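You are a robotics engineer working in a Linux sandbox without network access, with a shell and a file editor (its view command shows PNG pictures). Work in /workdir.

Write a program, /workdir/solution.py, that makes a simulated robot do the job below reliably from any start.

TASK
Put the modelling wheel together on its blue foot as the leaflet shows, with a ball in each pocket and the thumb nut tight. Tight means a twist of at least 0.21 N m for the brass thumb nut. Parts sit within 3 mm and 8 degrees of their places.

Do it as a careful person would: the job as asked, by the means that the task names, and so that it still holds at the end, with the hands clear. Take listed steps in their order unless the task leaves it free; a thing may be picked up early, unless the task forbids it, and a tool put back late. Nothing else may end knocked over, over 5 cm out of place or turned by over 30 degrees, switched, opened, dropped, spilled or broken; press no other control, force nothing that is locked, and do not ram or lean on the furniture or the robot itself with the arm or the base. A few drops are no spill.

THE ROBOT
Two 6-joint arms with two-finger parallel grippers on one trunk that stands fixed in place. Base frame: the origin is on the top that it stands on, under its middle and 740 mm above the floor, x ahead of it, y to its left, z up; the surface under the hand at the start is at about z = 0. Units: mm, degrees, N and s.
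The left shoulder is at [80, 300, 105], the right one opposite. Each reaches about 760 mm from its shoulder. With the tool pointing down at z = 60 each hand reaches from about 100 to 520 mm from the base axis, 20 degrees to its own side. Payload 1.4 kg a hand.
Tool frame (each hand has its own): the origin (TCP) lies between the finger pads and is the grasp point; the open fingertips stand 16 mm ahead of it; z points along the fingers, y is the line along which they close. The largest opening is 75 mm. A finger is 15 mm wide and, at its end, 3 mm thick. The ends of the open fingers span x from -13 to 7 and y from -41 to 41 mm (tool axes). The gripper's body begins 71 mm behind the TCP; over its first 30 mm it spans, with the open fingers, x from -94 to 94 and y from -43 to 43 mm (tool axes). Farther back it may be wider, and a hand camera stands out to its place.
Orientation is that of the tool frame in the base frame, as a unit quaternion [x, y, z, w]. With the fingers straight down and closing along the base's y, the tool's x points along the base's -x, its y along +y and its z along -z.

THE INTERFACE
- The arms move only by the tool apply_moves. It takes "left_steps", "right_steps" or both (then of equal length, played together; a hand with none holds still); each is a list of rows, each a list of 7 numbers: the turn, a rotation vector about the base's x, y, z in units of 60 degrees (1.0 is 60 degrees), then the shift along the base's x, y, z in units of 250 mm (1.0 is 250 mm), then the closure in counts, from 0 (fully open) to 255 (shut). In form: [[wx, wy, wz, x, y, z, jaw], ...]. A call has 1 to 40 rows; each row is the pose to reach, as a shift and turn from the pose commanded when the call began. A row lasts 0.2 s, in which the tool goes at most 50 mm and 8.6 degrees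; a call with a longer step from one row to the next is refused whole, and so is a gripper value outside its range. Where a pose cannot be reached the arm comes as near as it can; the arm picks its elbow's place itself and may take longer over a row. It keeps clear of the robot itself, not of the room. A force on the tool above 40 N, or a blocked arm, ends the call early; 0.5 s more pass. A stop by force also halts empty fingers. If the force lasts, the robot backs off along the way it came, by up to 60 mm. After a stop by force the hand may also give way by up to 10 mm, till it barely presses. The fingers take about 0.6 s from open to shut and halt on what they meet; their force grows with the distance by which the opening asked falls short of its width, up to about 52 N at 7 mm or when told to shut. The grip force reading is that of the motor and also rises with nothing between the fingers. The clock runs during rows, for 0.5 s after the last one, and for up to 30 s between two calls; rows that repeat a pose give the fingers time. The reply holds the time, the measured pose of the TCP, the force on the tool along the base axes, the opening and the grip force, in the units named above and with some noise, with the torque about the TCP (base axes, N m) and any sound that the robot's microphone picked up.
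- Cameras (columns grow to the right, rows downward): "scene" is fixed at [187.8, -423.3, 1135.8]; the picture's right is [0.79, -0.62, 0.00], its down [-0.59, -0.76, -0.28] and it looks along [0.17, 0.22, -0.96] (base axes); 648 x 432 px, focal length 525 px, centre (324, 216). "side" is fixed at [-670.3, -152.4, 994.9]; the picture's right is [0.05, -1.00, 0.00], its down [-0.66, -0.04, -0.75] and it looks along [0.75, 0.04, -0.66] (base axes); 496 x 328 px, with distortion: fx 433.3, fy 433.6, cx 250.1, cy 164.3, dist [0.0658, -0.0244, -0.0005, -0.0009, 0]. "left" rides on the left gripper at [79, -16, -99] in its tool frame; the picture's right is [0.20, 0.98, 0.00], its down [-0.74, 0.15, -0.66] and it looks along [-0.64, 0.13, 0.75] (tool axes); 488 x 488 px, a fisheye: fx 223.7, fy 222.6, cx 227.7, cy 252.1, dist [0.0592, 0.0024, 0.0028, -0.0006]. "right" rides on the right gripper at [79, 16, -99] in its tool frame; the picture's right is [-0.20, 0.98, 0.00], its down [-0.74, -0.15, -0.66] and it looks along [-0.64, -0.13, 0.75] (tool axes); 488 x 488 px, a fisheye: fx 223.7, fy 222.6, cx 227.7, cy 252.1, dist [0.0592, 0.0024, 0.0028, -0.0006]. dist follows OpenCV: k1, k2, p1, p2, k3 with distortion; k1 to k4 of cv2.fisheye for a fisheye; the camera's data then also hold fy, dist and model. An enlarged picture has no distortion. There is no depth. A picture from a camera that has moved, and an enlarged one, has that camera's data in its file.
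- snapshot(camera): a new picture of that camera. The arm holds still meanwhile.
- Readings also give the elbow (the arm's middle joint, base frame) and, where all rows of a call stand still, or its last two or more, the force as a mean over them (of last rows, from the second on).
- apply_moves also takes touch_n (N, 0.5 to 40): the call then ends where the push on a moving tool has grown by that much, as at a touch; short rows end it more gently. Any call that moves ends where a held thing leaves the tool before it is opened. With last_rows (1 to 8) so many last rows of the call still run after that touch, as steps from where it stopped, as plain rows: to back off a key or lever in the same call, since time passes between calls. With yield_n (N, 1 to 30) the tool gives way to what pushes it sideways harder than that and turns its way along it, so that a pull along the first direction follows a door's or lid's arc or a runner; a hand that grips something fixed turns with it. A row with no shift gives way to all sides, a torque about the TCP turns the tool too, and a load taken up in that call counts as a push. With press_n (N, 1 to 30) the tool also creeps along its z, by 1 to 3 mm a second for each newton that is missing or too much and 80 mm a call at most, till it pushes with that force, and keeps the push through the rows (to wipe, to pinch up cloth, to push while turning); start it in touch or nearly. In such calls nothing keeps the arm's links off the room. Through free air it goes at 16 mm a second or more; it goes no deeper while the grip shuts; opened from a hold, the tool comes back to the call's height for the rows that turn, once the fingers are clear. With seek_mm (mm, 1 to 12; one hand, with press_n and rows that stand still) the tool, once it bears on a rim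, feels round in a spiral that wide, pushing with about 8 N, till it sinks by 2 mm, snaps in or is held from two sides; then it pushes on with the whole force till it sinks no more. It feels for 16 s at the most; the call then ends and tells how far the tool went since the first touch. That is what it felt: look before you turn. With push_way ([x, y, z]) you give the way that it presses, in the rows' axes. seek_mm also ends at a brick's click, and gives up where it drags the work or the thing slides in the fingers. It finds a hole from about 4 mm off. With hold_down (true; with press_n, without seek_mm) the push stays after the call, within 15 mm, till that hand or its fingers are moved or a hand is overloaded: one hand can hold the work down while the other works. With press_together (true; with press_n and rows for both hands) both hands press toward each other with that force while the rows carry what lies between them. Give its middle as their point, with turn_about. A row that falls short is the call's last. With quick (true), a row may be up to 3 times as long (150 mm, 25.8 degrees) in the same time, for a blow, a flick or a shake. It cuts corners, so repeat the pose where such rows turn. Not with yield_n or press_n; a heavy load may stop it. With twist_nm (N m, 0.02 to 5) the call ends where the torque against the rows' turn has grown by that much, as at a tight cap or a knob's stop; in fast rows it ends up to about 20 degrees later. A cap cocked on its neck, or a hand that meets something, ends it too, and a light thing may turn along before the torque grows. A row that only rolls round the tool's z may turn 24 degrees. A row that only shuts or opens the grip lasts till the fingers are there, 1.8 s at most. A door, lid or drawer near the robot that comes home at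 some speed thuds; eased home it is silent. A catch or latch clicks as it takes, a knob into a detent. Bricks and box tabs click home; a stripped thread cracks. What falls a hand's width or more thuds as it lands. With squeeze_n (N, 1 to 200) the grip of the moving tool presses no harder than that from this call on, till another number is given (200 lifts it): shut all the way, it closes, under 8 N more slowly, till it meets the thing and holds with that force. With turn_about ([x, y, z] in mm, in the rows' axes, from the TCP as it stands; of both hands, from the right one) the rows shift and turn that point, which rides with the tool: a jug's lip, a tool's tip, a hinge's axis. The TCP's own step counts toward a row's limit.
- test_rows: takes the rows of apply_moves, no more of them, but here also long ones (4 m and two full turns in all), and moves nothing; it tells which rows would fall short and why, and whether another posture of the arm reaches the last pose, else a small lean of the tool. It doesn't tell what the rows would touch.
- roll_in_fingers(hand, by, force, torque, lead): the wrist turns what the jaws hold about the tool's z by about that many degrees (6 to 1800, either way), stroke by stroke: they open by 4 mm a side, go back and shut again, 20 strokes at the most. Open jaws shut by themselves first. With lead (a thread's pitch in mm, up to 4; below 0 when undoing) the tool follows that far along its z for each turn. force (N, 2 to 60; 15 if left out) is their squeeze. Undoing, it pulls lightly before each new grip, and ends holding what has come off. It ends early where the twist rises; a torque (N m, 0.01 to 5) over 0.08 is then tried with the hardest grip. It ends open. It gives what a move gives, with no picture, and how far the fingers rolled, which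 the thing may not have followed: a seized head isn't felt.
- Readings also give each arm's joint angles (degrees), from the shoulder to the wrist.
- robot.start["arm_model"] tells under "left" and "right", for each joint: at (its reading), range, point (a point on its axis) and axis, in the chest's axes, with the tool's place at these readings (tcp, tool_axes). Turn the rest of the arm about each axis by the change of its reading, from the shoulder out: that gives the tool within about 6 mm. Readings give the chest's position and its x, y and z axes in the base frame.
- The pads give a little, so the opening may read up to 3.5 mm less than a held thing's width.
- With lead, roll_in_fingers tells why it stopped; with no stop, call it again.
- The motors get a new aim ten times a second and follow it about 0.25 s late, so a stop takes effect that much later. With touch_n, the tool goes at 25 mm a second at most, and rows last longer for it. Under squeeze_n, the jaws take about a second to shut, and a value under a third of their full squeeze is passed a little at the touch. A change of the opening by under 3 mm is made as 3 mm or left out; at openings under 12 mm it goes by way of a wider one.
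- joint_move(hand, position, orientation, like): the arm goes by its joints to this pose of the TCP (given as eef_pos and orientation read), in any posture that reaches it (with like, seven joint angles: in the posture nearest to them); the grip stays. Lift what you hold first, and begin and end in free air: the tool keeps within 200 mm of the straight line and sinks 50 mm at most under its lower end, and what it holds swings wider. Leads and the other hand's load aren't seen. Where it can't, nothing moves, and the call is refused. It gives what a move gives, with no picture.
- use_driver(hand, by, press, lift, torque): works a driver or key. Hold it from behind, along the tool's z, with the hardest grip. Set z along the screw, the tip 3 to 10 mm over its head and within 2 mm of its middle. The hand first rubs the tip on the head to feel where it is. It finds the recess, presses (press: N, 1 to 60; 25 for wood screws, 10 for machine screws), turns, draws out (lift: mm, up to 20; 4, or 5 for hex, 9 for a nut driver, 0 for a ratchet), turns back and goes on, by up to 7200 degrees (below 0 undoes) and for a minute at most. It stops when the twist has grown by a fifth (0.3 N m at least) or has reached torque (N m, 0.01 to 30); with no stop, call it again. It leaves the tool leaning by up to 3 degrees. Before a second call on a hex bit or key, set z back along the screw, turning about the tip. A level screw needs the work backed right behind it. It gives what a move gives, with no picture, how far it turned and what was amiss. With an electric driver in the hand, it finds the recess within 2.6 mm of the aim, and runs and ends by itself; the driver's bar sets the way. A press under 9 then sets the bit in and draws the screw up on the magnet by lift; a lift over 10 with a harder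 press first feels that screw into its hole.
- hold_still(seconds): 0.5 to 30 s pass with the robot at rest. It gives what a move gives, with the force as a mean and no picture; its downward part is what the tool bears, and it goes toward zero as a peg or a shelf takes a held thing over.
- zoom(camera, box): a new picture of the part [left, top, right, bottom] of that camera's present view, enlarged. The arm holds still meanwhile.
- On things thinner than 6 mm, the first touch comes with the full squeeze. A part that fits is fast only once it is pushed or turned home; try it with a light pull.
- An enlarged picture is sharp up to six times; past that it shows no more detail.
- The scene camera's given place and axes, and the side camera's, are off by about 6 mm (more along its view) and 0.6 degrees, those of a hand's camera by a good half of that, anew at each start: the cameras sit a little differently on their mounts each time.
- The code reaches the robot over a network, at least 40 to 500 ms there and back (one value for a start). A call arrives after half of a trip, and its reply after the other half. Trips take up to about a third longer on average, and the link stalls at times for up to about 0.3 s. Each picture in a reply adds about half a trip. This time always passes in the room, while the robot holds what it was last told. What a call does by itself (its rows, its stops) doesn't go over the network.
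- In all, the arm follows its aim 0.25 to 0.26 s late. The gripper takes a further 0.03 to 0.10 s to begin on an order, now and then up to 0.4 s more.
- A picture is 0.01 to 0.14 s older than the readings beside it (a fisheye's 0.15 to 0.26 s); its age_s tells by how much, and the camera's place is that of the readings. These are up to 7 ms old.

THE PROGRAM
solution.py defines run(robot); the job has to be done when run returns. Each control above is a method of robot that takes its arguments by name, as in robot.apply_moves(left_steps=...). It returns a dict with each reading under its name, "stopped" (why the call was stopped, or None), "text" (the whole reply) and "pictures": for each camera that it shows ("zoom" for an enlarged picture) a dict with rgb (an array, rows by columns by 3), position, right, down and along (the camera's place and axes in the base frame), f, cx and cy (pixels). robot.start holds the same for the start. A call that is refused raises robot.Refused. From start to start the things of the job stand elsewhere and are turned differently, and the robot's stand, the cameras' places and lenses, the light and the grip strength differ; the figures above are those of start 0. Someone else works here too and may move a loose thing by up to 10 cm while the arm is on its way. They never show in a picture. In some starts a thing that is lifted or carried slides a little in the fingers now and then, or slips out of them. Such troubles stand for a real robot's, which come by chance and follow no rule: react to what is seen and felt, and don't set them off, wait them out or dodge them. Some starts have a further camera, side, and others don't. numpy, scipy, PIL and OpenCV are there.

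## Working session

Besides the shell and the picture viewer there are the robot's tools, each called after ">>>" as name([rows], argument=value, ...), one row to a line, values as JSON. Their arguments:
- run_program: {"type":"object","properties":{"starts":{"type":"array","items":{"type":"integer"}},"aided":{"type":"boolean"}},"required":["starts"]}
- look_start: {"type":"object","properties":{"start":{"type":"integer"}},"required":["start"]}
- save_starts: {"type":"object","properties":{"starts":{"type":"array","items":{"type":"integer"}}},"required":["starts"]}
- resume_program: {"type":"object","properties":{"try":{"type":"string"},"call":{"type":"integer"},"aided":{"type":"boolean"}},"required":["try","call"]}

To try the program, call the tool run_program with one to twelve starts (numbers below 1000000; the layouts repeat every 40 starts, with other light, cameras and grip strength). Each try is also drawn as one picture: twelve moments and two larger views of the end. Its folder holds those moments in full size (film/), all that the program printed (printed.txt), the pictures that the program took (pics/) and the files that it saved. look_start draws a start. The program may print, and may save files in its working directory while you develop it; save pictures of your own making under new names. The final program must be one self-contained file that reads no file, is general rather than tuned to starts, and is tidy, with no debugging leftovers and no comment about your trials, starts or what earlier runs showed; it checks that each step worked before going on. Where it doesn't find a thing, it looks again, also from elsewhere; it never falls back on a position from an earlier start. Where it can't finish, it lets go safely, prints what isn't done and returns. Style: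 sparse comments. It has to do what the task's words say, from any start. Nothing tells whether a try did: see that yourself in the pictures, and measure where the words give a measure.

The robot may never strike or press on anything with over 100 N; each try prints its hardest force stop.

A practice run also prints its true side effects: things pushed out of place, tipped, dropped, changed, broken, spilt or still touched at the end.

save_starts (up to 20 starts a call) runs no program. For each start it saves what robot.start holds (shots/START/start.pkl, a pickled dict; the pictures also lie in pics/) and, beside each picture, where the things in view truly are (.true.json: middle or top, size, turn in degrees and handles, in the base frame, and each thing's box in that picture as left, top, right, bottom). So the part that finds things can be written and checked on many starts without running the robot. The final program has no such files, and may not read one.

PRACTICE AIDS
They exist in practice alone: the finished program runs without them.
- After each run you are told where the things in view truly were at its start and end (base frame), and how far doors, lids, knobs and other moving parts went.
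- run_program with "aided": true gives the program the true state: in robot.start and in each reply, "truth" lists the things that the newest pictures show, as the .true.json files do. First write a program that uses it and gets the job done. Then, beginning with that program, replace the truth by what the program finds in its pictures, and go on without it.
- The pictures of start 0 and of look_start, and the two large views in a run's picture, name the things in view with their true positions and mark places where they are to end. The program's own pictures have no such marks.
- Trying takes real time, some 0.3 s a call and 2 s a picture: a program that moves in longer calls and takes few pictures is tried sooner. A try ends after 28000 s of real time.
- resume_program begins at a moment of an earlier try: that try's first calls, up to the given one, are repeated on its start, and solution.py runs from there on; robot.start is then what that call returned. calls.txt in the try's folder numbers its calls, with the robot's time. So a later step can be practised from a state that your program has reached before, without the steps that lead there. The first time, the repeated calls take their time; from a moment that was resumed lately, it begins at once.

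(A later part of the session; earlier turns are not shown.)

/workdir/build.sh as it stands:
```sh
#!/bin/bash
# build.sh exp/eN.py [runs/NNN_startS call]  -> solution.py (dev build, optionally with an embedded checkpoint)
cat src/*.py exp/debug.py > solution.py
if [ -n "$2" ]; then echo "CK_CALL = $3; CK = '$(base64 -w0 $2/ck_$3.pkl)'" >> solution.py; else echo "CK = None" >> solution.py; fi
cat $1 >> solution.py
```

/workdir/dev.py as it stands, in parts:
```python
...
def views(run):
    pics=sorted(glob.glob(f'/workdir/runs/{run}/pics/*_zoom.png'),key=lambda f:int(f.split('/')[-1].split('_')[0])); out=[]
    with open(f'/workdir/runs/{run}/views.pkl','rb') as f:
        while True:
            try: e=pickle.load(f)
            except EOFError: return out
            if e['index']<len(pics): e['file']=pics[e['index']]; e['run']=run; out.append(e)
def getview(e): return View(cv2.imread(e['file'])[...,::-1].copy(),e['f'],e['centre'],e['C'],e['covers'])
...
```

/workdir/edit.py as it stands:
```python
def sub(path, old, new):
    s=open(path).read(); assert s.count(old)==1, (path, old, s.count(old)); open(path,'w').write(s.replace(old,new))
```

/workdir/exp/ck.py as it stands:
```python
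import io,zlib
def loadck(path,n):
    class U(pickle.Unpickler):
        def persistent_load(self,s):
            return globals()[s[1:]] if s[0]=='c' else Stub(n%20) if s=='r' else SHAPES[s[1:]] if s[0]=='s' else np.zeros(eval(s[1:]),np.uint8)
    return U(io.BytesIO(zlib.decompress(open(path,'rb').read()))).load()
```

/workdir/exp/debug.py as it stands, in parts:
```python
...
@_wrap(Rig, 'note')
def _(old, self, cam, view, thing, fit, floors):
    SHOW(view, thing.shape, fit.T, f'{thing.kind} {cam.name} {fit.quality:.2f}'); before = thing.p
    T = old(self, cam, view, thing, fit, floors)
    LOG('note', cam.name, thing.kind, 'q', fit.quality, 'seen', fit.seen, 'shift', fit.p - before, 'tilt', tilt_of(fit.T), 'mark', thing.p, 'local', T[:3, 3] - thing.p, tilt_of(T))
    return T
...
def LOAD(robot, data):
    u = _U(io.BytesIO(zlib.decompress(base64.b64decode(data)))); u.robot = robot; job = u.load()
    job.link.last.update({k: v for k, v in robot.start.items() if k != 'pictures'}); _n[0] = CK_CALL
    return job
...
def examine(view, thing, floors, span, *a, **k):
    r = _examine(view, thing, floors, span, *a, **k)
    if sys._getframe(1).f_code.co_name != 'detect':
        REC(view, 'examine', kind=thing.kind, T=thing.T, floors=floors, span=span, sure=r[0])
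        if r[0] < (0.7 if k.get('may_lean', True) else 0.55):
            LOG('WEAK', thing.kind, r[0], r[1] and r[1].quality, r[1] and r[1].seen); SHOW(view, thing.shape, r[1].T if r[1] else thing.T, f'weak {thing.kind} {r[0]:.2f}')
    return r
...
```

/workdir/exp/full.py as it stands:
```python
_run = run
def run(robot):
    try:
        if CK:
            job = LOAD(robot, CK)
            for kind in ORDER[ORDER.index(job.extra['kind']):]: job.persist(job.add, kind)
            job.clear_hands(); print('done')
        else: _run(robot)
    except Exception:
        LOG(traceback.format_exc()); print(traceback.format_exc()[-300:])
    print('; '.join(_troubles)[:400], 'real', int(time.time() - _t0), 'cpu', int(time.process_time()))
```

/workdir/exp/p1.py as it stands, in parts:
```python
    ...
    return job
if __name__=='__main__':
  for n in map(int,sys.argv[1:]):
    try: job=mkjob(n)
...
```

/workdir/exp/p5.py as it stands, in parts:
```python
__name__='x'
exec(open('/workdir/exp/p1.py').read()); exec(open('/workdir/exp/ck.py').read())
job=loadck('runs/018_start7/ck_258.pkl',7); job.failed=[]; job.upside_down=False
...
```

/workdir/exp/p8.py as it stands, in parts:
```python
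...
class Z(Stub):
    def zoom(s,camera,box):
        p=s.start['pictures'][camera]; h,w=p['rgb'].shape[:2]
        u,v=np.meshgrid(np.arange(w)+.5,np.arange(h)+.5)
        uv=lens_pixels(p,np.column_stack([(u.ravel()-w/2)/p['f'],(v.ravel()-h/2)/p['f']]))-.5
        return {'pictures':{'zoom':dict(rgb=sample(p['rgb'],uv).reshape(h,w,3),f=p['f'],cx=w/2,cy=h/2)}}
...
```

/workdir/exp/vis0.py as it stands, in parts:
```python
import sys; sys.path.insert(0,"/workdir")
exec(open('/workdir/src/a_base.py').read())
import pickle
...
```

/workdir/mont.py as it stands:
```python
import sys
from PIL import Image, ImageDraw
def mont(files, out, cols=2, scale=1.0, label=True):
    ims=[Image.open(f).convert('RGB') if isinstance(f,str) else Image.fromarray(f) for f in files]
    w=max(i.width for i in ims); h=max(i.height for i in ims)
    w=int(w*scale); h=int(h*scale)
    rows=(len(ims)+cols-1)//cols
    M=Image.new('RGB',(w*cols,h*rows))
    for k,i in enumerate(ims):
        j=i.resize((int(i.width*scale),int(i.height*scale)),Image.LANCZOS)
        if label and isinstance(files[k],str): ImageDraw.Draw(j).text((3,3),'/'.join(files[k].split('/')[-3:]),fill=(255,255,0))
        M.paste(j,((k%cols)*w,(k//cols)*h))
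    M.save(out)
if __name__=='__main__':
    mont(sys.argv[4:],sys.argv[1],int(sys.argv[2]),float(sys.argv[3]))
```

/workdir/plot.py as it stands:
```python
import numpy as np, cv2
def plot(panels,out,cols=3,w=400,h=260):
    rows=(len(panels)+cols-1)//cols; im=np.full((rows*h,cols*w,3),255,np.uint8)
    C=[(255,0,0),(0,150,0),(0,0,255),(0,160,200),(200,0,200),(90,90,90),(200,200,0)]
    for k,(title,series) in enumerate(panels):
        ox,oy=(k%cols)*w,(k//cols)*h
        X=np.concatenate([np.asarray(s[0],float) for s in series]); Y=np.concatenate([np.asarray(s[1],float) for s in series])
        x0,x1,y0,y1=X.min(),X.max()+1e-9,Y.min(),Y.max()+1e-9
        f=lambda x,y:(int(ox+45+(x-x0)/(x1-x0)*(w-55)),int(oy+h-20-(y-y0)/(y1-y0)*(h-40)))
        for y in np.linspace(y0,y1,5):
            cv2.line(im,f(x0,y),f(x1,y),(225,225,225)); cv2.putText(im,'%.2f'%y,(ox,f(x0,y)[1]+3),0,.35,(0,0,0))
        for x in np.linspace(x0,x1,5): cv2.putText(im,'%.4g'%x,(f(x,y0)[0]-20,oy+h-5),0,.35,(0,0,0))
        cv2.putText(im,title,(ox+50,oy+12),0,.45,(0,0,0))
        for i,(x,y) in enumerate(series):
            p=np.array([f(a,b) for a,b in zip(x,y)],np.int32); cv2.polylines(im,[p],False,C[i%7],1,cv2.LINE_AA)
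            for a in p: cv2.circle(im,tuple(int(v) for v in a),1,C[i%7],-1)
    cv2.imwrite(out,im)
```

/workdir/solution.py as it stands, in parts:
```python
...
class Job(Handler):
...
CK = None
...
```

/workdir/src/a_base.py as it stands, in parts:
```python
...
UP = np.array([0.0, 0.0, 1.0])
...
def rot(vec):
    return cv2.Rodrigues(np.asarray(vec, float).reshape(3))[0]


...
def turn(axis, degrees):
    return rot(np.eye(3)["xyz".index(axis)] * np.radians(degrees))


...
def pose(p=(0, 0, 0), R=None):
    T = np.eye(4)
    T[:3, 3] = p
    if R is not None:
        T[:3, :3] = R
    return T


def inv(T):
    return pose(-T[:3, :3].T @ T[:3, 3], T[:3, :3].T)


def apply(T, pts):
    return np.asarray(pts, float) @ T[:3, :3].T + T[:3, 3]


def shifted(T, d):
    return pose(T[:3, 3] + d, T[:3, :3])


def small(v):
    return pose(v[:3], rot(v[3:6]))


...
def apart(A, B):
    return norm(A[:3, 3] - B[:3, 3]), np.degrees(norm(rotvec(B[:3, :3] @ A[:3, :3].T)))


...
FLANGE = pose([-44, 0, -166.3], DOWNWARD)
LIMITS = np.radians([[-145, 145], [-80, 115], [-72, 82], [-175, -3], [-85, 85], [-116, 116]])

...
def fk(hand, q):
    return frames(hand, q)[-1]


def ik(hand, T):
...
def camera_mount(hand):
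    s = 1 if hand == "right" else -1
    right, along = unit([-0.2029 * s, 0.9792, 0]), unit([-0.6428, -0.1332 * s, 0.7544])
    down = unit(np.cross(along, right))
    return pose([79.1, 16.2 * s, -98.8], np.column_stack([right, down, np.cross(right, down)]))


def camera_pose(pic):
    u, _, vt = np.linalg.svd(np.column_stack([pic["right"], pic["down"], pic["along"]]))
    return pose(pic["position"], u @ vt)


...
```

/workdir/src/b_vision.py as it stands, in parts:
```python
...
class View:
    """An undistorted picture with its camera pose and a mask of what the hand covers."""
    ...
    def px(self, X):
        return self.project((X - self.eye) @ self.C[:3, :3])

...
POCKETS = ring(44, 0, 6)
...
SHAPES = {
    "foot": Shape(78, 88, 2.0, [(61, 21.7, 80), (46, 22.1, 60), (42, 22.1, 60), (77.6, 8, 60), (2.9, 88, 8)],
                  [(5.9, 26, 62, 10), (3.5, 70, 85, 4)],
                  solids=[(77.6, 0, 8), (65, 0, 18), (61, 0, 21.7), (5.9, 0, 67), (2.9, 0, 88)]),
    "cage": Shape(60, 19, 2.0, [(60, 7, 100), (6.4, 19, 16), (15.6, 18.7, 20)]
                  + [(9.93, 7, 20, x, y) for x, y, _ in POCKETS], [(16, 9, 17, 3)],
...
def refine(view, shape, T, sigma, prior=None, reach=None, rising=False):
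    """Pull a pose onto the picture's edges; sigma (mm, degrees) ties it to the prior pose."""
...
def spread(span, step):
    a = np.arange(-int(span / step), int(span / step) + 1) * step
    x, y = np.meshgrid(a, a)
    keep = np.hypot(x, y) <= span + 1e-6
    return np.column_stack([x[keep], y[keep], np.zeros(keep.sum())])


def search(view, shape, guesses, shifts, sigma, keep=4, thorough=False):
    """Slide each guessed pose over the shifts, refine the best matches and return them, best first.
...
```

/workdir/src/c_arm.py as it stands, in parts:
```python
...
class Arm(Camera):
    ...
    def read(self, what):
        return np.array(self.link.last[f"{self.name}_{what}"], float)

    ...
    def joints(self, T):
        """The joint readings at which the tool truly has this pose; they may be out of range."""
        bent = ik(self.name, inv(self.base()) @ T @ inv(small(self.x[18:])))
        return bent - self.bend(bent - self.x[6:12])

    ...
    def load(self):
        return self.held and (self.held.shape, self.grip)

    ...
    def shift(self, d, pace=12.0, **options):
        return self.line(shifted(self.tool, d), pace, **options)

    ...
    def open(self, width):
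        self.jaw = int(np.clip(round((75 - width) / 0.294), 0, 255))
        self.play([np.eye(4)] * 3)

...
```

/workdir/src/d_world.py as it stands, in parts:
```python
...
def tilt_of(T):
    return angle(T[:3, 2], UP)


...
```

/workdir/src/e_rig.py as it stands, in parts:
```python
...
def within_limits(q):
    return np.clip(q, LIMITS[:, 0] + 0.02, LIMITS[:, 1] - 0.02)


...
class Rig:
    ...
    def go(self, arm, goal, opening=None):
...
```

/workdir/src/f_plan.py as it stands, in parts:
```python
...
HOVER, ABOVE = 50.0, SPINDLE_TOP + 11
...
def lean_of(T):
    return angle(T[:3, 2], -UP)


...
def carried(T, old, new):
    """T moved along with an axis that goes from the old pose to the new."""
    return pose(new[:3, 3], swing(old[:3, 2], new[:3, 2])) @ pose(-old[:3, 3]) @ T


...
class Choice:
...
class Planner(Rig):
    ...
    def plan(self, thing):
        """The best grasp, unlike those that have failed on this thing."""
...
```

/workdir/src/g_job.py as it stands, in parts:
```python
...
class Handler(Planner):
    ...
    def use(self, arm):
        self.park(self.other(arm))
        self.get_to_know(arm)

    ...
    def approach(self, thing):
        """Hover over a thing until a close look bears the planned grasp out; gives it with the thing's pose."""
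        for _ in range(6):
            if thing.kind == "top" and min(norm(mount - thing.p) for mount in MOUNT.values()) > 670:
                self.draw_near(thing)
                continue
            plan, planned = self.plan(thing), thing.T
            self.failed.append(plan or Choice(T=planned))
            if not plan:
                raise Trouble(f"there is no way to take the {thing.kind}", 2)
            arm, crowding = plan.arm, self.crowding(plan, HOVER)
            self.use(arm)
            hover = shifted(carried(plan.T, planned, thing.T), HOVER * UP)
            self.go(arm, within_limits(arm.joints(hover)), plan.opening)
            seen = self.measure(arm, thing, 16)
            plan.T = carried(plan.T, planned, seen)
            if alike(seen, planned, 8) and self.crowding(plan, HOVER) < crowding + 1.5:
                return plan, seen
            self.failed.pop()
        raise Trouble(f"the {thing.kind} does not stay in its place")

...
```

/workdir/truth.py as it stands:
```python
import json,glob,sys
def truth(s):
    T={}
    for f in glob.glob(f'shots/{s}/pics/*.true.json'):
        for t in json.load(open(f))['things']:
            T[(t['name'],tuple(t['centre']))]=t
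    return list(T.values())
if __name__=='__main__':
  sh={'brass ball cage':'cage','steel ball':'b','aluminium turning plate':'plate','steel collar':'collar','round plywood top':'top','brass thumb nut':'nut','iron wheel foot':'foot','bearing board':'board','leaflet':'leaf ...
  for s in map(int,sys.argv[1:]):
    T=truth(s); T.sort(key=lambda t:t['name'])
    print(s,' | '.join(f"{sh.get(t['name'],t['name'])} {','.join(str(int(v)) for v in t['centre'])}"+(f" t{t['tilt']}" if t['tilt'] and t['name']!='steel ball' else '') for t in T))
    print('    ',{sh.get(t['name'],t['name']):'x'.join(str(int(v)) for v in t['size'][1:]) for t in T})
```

View /tmp/m.png

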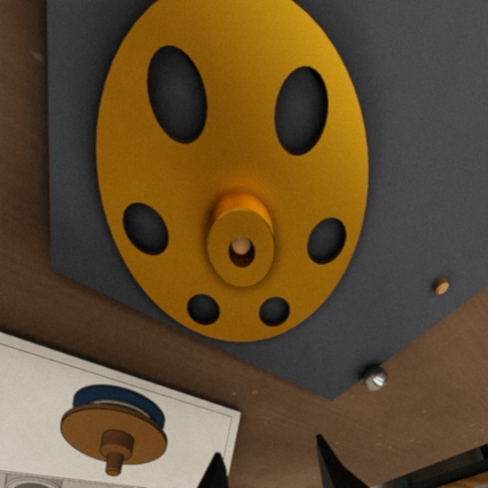

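```bash
cd /workdir && cat > /tmp/b4.py <<'E'
exec(open('/workdir/dev.py').read())
for e in views('023_start6'):
    if e['call']==35:
        v=getview(e); S=SHAPES['cage']
        uv=np.array([(141,78),(241,91),(261,192),(219,248),(162,246),(116,183)])/0.8
        r=least_squares(lambda x:(v.px(apply(e['T']@small(x),POCKETS[::-1]+7*UP))-uv).ravel(),np.r_[0,0,0,0,0,-2.5])
        T=e['T']@small(r.x); f=refine(v,S,T,[50]*6)
        print('est',np.degrees(ik('right',v.C@inv(camera_mount('right')))),v.eye)
        for a in range(0,360,60):
            C=e['T']@pose(R=turn('z',a))@inv(f.T)@v.C
            if apart(C,v.C)[1]<45: print(np.degrees(ik('right',C@inv(camera_mount('right')))),C[:3,3])
E
python /tmp/b4.py; awk -F'[][]' '$2>=20 && $2<=36' runs/023_start6/log.txt | grep " \. " | cut -c1-150; python mont.py /tmp/m.png 2 1 runs/023_start6/film/01_42s.png runs/023_start6/film/02_84s.png
```

```text
est [ 41.5   60.11 -66.76 -11.6   -1.67  -4.17] [362.35 -20.26 151.53]
[ 41.35  52.31 -61.9  -19.96  -2.22  -4.48] [370.95 -14.13 182.38]
[21]    . r 27 [290.6 306.1 -16.6] 0  p [ 248.  -168.5  141.8] F [-0.8  0.   0.7] tz 0.0 w 74.9 g 0.0 t 52.0 
[22]    . r 2 [0. 0. 0.] 99  p [ 248.5 -169.   141.7] F [ 1.   0.7 -0.1] tz 0.0 w 45.8 g 0.1 t 53.2 
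[25]    . r 11 [ 120.8 -199.4   -1.3] 99  p [ 369.6 -368.   141.3] F [-0.7 -0.2 -0.1] tz -0.02 w 45.8 g 0.1 t 56.9 
[27]    . r 20 [  2.1 183.8   9.4] 99  p [ 372.6 -183.1  150.3] F [-1.5 -0.9 -0.9] tz -0.01 w 45.8 g 0.2 t 62.0 
[29]    . r 11 [-203.2   70.2  -11.3] 99  p [ 168.  -110.8  138.6] F [0.5 0.7 1.1] tz 0.01 w 45.8 g 0.0 t 65.2 
[31]    . r 22 [198.4 -44.5  13.8] 99  p [ 367.2 -157.9  153.6] F [-0.4 -0.5 -0.5] tz 0.0 w 45.8 g 0.1 t 70.6 
[33]    . r 12 [ 65.1 187.1 -75.7] 99  p [429.8  27.9  73.9] F [ 2.2  1.1 -0.2] tz 0.02 w 45.8 g 0.1 t 74.0 
[34]    . r 2 [0. 0. 0.] 92  p [431.5  29.3  75.8] F [ 1.9  0.5 -0.4] tz 0.04 w 49.0 g 0.0 t 75.0 
[36]    . r 35 [-471.5 -502.5   82.2] 92  p [ -38.6 -471.6  158.5] F [-0.1  0.2 -0.1] tz -0.03 w 49.0 g 0.1 t 84.2 
```

View /tmp/m.png

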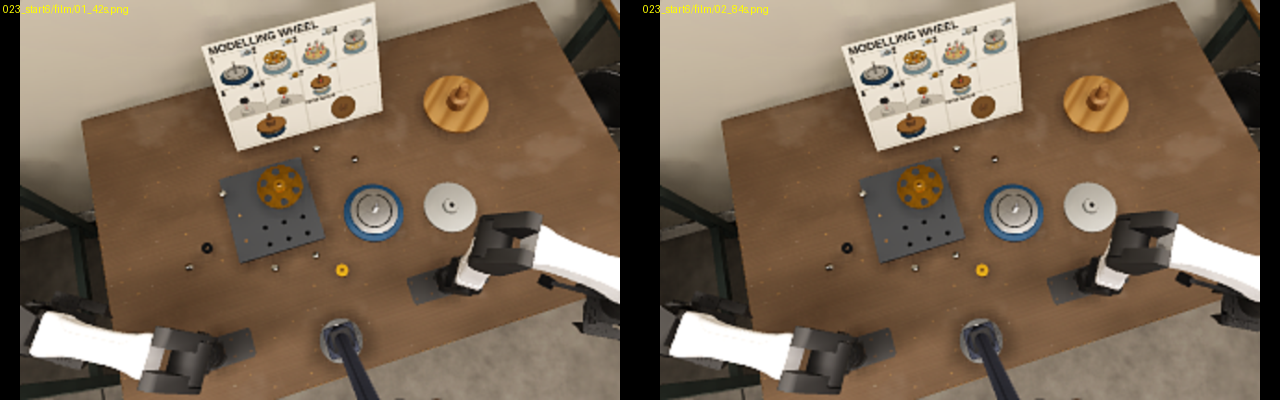

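```bash
cd /workdir && cat > exp/e11.py <<'E'
def run(robot):
    job=Job(robot); arm=job.arms[0]; out=[]
    for i in range(7):
        r=robot.zoom(camera='right',box=[60,20,420,380]); job.link.last.update(r)
        out.append((r['pictures']['zoom'],r['right_joint angles'],arm.q))
        print(np.array(r['right_joint angles']),np.degrees(arm.q))
        arm.shift(np.array([-4,-3.5,0.])*(1 if i<3 else 3))
    pickle.dump(out,open('o.pkl','wb'))
E
./build.sh exp/e11.py
```

```text
(no output)
```

>>> resume_program(try="023_start6", call=34, aided=true)

```text
start 6: the program crashed; ended at 75 s after 0 calls; force stops 0; side effects: none; picture: runs/024_start6/film.png
truly, at the start (base frame, mm): brass ball cage middle [415.0, 35.0, 24.0], turned -90.0 degrees; steel ball middle [212.0, 103.0, 10.0], turned -55.0 degrees; steel ball middle [495.0, -90.0, 10.0], turned 172.0 degrees; steel ball middle [214.0, -3.0, 10.0], turned -132.0 degrees; steel ball middle [437.0, 183.0, 24.0], turned 14.0 degrees; steel ball middle [435.0, -180.0, 10.0], turned 123.0 degrees; steel ball middle [279.0, 309.0, 10.0], turned -41.0 degrees; aluminium turning plate middle [235.0, -376.0, 12.0], turned 105.0 degrees; steel collar middle [314.0, 256.0, 5.0], turned 104.0 degrees; round plywood top middle [514.0, -505.0, 48.0], turned -46.0 degrees; brass thumb nut middle [159.0, -55.0, 6.0], turned 71.0 degrees; iron wheel foot middle [280.0, -180.0, 44.0], turned -90.0 degrees; bearing board middle [368.0, 72.0, 13.0], turned -90.0 degrees; leaflet middle [651.0, -91.0, 133.0], turned -90.0 degrees
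truly, at the end (base frame, mm): brass ball cage middle [415.0, 35.0, 24.0], turned -90.0 degrees; steel ball middle [212.0, 103.0, 10.0], turned -55.0 degrees; steel ball middle [495.0, -90.0, 10.0], turned 172.0 degrees; steel ball middle [214.0, -3.0, 10.0], turned -132.0 degrees; steel ball middle [437.0, 183.0, 24.0], turned 14.0 degrees; steel ball middle [435.0, -180.0, 10.0], turned 123.0 degrees; steel ball middle [279.0, 309.0, 10.0], turned -41.0 degrees; aluminium turning plate middle [235.0, -376.0, 12.0], turned 105.0 degrees; steel collar middle [314.0, 256.0, 5.0], turned 104.0 degrees; round plywood top middle [514.0, -505.0, 48.0], turned -46.0 degrees; brass thumb nut middle [159.0, -55.0, 6.0], turned 71.0 degrees; bearing board middle [368.0, 72.0, 13.0], turned -90.0 degrees; leaflet middle [651.0, -91.0, 133.0], turned -90.0 degrees; iron wheel foot middle [280.0, -180.0, 44.0], turned -90.0 degrees; lid middle [260.0, 880.0, 106.0], turned -90.0 degrees; clay slip tub middle [260.0, 880.0, 54.0], turned -90.0 degrees
Traceback (most recent call last):
  File "solution.py", line 2054, in run
    job=Job(robot); arm=job.arms[0]; out=[]
  File "solution.py", line 1668, in __init__
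    super().__init__(robot)
    ~~~~~~~~~~~~~~~~^^^^^^^
  File "solution.py", line 1510, in __init__
    super().__init__(robot)
    ~~~~~~~~~~~~~~~~^^^^^^^
  File "solution.py", line 1390, in __init__
    super().__init__(robot)
    ~~~~~~~~~~~~~~~~^^^^^^^
  File "solution.py", line 1072, in __init__
    self.arms = [Arm(self.link, hand) for hand in HANDS]
                 ~~~^^^^^^^^^^^^^^^^^
  File "solution.py", line 587, in __init__
    super().__init__(link, name)
    ~~~~~~~~~~~~~~~~^^^^^^^^^^^^
  File "solution.py", line 517, in __init__
    self.lens = link.robot.start["pictures"][name]
                ~~~~~~~~~~~~~~~~~~~~~~~~~~~~^^^^^^
KeyError: 'right'
```

```bash
cd /workdir && cat > exp/e11.py <<'E'
def run(robot):
    job=LOAD(robot,CK); arm=job.arms[0]; out=[]; arm.jaw=92
    for i in range(7):
        r=robot.zoom(camera='right',box=[60,20,420,380]); job.link.last.update(r)
        out.append((r['pictures']['zoom'],job.link.last['right_joint angles'],arm.q))
        print(np.array(job.link.last['right_joint angles']),np.degrees(arm.q))
        arm.shift(np.array([-4,-3.5,0.])*(1 if i<3 else 3))
    pickle.dump(out,open('o.pkl','wb'))
E
./build.sh exp/e11.py runs/023_start6 20
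```

```text
(no output)
```

>>> resume_program(try="023_start6", call=34, aided=true)

```text
start 6: the program ran to its end; ended at 84 s after 14 calls; force stops 0; side effects: none; picture: runs/025_start6/film.png
truly, at the start (base frame, mm): brass ball cage middle [415.0, 35.0, 24.0], turned -90.0 degrees; steel ball middle [212.0, 103.0, 10.0], turned -55.0 degrees; steel ball middle [495.0, -90.0, 10.0], turned 172.0 degrees; steel ball middle [214.0, -3.0, 10.0], turned -132.0 degrees; steel ball middle [437.0, 183.0, 24.0], turned 14.0 degrees; steel ball middle [435.0, -180.0, 10.0], turned 123.0 degrees; steel ball middle [279.0, 309.0, 10.0], turned -41.0 degrees; aluminium turning plate middle [235.0, -376.0, 12.0], turned 105.0 degrees; steel collar middle [314.0, 256.0, 5.0], turned 104.0 degrees; round plywood top middle [514.0, -505.0, 48.0], turned -46.0 degrees; brass thumb nut middle [159.0, -55.0, 6.0], turned 71.0 degrees; iron wheel foot middle [280.0, -180.0, 44.0], turned -90.0 degrees; bearing board middle [368.0, 72.0, 13.0], turned -90.0 degrees; leaflet middle [651.0, -91.0, 133.0], turned -90.0 degrees
truly, at the end (base frame, mm): brass ball cage middle [415.0, 35.0, 24.0], turned -90.0 degrees; steel ball middle [212.0, 103.0, 10.0], turned -55.0 degrees; steel ball middle [495.0, -90.0, 10.0], turned 172.0 degrees; steel ball middle [214.0, -3.0, 10.0], turned -132.0 degrees; steel ball middle [437.0, 183.0, 24.0], turned 14.0 degrees; steel ball middle [435.0, -180.0, 10.0], turned 123.0 degrees; steel ball middle [279.0, 309.0, 10.0], turned -41.0 degrees; aluminium turning plate middle [235.0, -376.0, 12.0], turned 105.0 degrees; steel collar middle [314.0, 256.0, 5.0], turned 104.0 degrees; round plywood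 top middle [514.0, -505.0, 48.0], turned -46.0 degrees; brass thumb nut middle [159.0, -55.0, 6.0], turned 71.0 degrees; bearing board middle [368.0, 72.0, 13.0], turned -90.0 degrees; iron wheel foot middle [280.0, -180.0, 44.0], turned -90.0 degrees; leaflet middle [651.0, -91.0, 133.0], turned -90.0 degrees; lid middle [260.0, 880.0, 106.0], turned -90.0 degrees; clay slip tub middle [260.0, 880.0, 54.0], turned -90.0 degrees
[41.5 62.3  0.  20.  85.5 88.9 -3.6] [ 41.5  62.  -69.4  -4.9  -1.1  -3.6]
[41.5 56.1  0.  31.2 78.8 88.9 -3.6] [ 41.5  56.1 -59.  -11.1  -1.   -3.6]
[41.5 53.2  0.  37.1 76.4 88.9 -3.6] [ 41.5  53.2 -52.9 -13.6  -1.2  -3.6]
[41.6 51.1  0.  41.6 74.8 88.9 -3.5] [ 41.6  51.1 -48.4 -15.2  -1.   -3.5]
[41.5 45.   0.  52.4 70.2 88.9 -3.6] [ 41.5  44.9 -37.4 -20.   -1.   -3.5]
[41.5 40.   0.  61.  66.6 88.9 -3.5] [ 41.6  40.  -29.  -23.3  -1.1  -3.5]
[41.5 35.6  0.  68.2 63.8 88.9 -3.5] [ 41.5  35.6 -21.8 -26.2  -1.1  -3.5]
```

```bash
cd /workdir && cat > /tmp/b5.py <<'E'
exec(open('/workdir/dev.py').read())
S=SHAPES['cage']; M=camera_mount('right'); M[:3,3]+=[-2.9,-1.7,-3.1]
for pic,j,q in pickle.load(open('runs/025_start6/o.pkl','rb')):
    C=camera_pose(pic); v=View(pic['rgb'],pic['f'],(pic['cx'],pic['cy']),C)
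    ax=turn('z',41.5)@[0,1,0]
    fits=search(v,S,[pose([420,25,z],rot(ax*np.radians(t))@turn('z',a)) for a in (-5,0,5) for t,z in ((3,10),(6,14),(6,5),(9,0),(12,-10),(15,-20),(18,-30),(18,-20))],spread(70,2),[50,50,20,8,8,8],12)
    f=fits[0]; Ct=pose([415,35,14])@inv(f.T)@C; Tt=Ct@inv(M); Tr=fk('right',q)
    print(round(f.quality,2),'read',np.degrees(q),'true',np.degrees(ik('right',Tt)),'dp',Tt[:3,3]-Tr[:3,3],'dlean',round(lean_of(Tt)-lean_of(Tr),1))
E
python /tmp/b5.py
```

```text
0.98 read [ 41.48  61.99 -69.35  -4.92  -1.13  -3.59] true [ 43.07  42.98 -43.89 -28.49  -1.11  -2.63] dp [10.02 29.23 55.45] dlean 17.1
0.97 read [ 41.52  56.15 -58.96 -11.15  -1.04  -3.63] true [ 43.16  39.9  -31.18 -31.98  -1.08  -2.86] dp [-10.96  10.2   11.39] dlean 9.3
0.91 read [ 41.47  53.23 -52.88 -13.61  -1.16  -3.63] true [ 43.25  42.97 -31.55 -28.48  -0.86  -2.6 ] dp [-16.62   5.19 -11.75] dlean 3.8
0.95 read [ 41.58  51.15 -48.4  -15.24  -1.03  -3.5 ] true [ 43.22  42.43 -32.48 -28.09  -0.96  -2.31] dp [-9.42 11.06 -0.11] dlean 5.6
0.89 read [ 41.49  44.85 -37.39 -19.97  -1.04  -3.48] true [ 43.27  37.99 -25.25 -30.85  -0.9   -2.45] dp [-8.95 12.07 -0.24] dlean 5.6
0.81 read [ 41.58  39.97 -29.02 -23.35  -1.07  -3.49] true [ 43.29  34.05 -19.19 -33.05  -1.3   -3.59] dp [-7.26 12.49  1.36] dlean 5.8
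0.74 read [ 41.55  35.61 -21.79 -26.21  -1.08  -3.52] true [ 43.21  30.39 -13.49 -34.93  -1.54  -4.15] dp [-6.6  12.3   1.64] dlean 5.7
```

```bash
cd /workdir; cat > /tmp/b6.py <<'E'
exec(open('/workdir/dev.py').read())
exec(open('/workdir/exp/p1.py').read().split('\nif __name__')[0].replace("exec(open('/workdir/dev.py').read())",''))
exec(open('/workdir/exp/ck.py').read())
R=[]
for d in sorted(glob.glob('runs/023_*')+glob.glob('runs/018_*')):
    fs=sorted(glob.glob(d+'/ck*'),key=lambda f:int(f.split('_')[-1][:-4]))
    if not fs: continue
    try: job=loadck(fs[-1],int(d.split('start')[1]))
    except Exception as e: continue
    for s in job.sightings:
        if s.q is not None and np.degrees(s.q[2])<-38: R.append((round(np.degrees(s.q[2]),1),d[5:],round(tilt_of(s.T),1),(s.T-s.mark.T)[:3,3].round(1),s.mark.sigma[2]))
for r in sorted(R,key=lambda r:r[0])[:30]: print(*r)
E
python /tmp/b6.py; grep -h "note right top" runs/023_*/log.txt runs/018_*/log.txt | cut -c1-140 | awk '{print}' | sort -k14 | head -0; grep -h "PLAN" runs/023_*/log.txt runs/018_*/log.txt | grep -v none | python -c "
import sys,re
L=[(float(re.findall(r'\[([^\]]*)\]',l)[-1].split()[2]),l.strip()[:130]) for l in sys.stdin]
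for a,l in sorted(L)[:14]: print(l)"
```

```text
-58.1 023_start49 0.0 [-0.7  0.2  0.1] 0.3
-57.7 018_start7 0.3 [ 0.7 -2.5  0. ] 1.5
-57.4 023_start10 0.1 [-0.4  0.   0.2] 0.3
-56.1 023_start7 0.1 [ 1.  -1.3  0.3] 1.5
-54.8 023_start49 0.1 [ 1.4 -0.6 -0.7] 1.5
-53.7 018_start7 0.0 [ 1.  -0.5  0.3] 1.5
-53.7 023_start6 0.1 [ 2.   2.1 -0.6] 1.5
-53.0 023_start7 0.1 [ 0.5  0.7 -0.4] 1.5
-51.0 023_start18 0.0 [ 0.4  0.6 -0.7] 1.5
-49.8 023_start11 0.1 [-0.2  0.1 -0.2] 0.3
-49.1 023_start6 0.1 [ 2.2  1.2 -0.7] 1.5
-48.9 023_start11 0.2 [ 0.1 -0.3 -0.3] 0.3
-48.7 023_start2 0.1 [0.1 0.  0.2] 1.5
-48.2 018_start15 0.0 [-0.2  0.3 -0.5] 1.5
-47.7 018_start17 16.0 [ 0. -0. -0.] 99.0
-47.0 023_start18 0.1 [-0.4 -0.1 -0.4] 0.3
-46.9 023_start4 0.1 [ 1.   0.4 -0.6] 1.5
-46.7 023_start1 0.1 [-0.5  0.5 -0.7] 1.5
-46.7 023_start7 89.6 [ 0.  0. -0.] 99.0
-46.2 018_start8 0.0 [ 1.1  0.4 -0.5] 1.5
-46.0 018_start7 0.0 [ 1.4 -1.2  0.7] 1.5
-45.7 023_start12 0.1 [ 0.   1.3 -0.5] 0.3
-45.6 018_start7 0.1 [ 0.3 -1.9  0.2] 1.5
-45.5 023_start2 0.0 [-0.   0.6  0.1] 1.5
-45.4 023_start12 0.0 [-0.2  1.2 -0.3] 1.5
-45.2 018_start15 0.1 [ 0.8  0.  -0.1] 1.5
-44.8 023_start43 0.1 [ 0.4  0.7 -0.7] 1.5
-44.6 023_start1 0.1 [0.4 0.2 0.1] 0.3
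-44.6 023_start18 0.2 [ 0.7 -1.   0.2] 0.3
-44.2 023_start10 0.0 [ 0.9 -0.4  0. ] 0.3
[164] PLAN ball [238.8 315.2   0. ] right 3.63 (0, 44) 36 [ 72.5  59.6 -44.1 -61.6  -1.8   1.7] cpu 2.39
[17] PLAN cage [218.1 259.2  14. ] right 3.2 (7, 32) 48 [ 74.5  54.3 -43.4 -43.8   2.4   5.1] cpu 4.16
[20] PLAN cage [435.3  35.2  14. ] right 1.33 (7, 16) 48 [ 41.5  51.6 -41.4 -26.7  -1.5  -3.5] cpu 1.97
[384] PLAN top [ 716.5 -318.5    0. ] right 7.74 (58, 52) 42.6 [ -0.9  54.9 -41.4 -64.9   4.2  -1.1] cpu 1.69
[263] PLAN ball [249.8 309.    0.1] right 3.62 (0, 44) 36 [ 72.2  57.9 -40.9 -63.   -2.1   1.3] cpu 2.57
[149] PLAN ball [327.2 222.9  -0. ] right 2.77 (0, 32) 36 [ 62.8  55.3 -40.5 -48.8  -0.2   4.6] cpu 3.05
[190] PLAN ball [446.9 187.   14. ] right 4.89 (0, 44) 36 [ 49.   56.4 -40.  -54.5  -6.7  -6.8] cpu 3.35
[225] PLAN nut [394.5 178.   14. ] right 2.65 (0.5, 32) 46.6 [ 53.8  53.4 -40.  -47.2  -5.   -3. ] cpu 3.26
[115] PLAN ball [478.1  45.5   0. ] right 2.48 (0, 32) 36 [ 34.3  54.1 -39.9 -34.5 -26.2 -48.6] cpu 2.41
[22] PLAN cage [346.9 172.8  13. ] right 4.3 (7, 44) 48 [ 57.9  51.8 -39.6 -41.1  -0.9   5.1] cpu 3.11
[112] PLAN ball [473.1  41.4   0. ] right 2.57 (0, 32) 36 [ 34.4  53.8 -39.2 -35.  -26.1 -48.4] cpu 1.71
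[145] PLAN ball [448.9 186.2  14. ] right 3.19 (0, 44) 36 [ 51.6  55.6 -38.5 -55.4   5.5   6. ] cpu 3.04
[406] PLAN top [ 527.8 -500.3    0.1] right 2.36 (58, 24) 42.6 [-23.2  46.2 -38.2 -25.8  -1.4  -5.9] cpu 1.46
[422] PLAN top [ 482.4 -611.6    0. ] right 1.45 (58, 24) 42.6 [-36.9  45.6 -38.2 -31.8  -3.3 -10.2] cpu 1.19
```

```bash
cd /workdir && cat > ed1.py <<'E'
from edit import sub
a,d,e,g,c,f='src/a_base.py','src/d_world.py','src/e_rig.py','src/g_job.py','src/c_arm.py','src/f_plan.py'
sub(a,'[-72, 82]','[-62, 82]')
sub(g,'''        for _ in range(6):
            if thing.kind == "top"''','''        for _ in range(8):
            if thing.kind == "top"''')
sub(g,'''            self.failed.append(plan or Choice(T=planned))
''','''            if plan and plan.arm not in self.known_arms:
                self.use(plan.arm)
                continue
            self.failed.append(plan or Choice(T=planned))
''')
sub(g,'''            hover = shifted(carried(plan.T, planned, thing.T), HOVER * UP)
            self.go(arm, within_limits(arm.joints(hover)), plan.opening)
''','''            self.go(arm, arm.joints(shifted(plan.T, HOVER * UP)), plan.opening)
''')
E
python ed1.py; python exp/p1.py 3 17 19 5 2>&1 | cut -c1-420; ./build.sh exp/full.py; python -c "import ast;ast.parse(open('solution.py').read())"; python -m pyflakes solution.py 2>/dev/null | head; sed -i 's/def _(old, self, cam, view, thing, fit, floors)/def _(old, self, cam, view, thing, fit)/; s/old(self, cam, view, thing, fit, floors)/old(self, cam, view, thing, fit)/; s/T=thing.T, floors=floors, span/T=thing.T, floors=np.unique(floors(thing.middle + spread(20, 10), thing.kind).round()), span/' exp/debug.py; ./build.sh exp/full.py
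```

```text
3 ca:r8/0.2/0.0 ba:r8/0.3/0.3 ba:r32/1.3/0.5 ba:r-8/0.9/0.9 ba:r16/1.4/1.3 ba:r16/2.0/1.8 ba:r16/2.1/2.0 pl:r8/0.1/0.0 co:r8/0.1/0.0 nu:r38/7.2/1.1 to:r72/13.7/4.8 37s
17 ca:r32/8.0/0.8 ba:r8/0.4/0.3 ba:r8/0.6/0.5 ba:r0/1.9/0.9 ba:r24/1.7/1.3 ba:r8/1.8/1.8 ba:r24/2.4/2.0 pl:r8/0.4/0.0 co:r8/0.3/0.0 nu:r8/0.1/0.0 top:NONE[ 824. -384.    0.] 36s
19 ca:r8/0.4/0.0 ba:r8/0.2/0.2 ba:r8/0.3/0.3 ba:r-8/1.3/0.9 ba:r8/1.2/1.2 ba:r24/2.2/1.9 ba:r8/2.0/2.0 pl:r8/0.1/0.0 co:r16/0.8/0.1 nu:r38/3.9/1.1 to:r66/12.9/4.0 37s
5 ca:r8/0.1/0.0 ba:r8/0.1/0.0 ba:r8/0.5/0.5 ba:r8/0.6/0.6 ba:r-8/1.8/1.5 ba:r8/1.6/1.6 ba:r-8/2.1/2.0 pl:r16/0.5/0.1 co:r8/0.3/0.0 nu:r8/0.1/0.0 to:r44/5.4/1.6 35s
```

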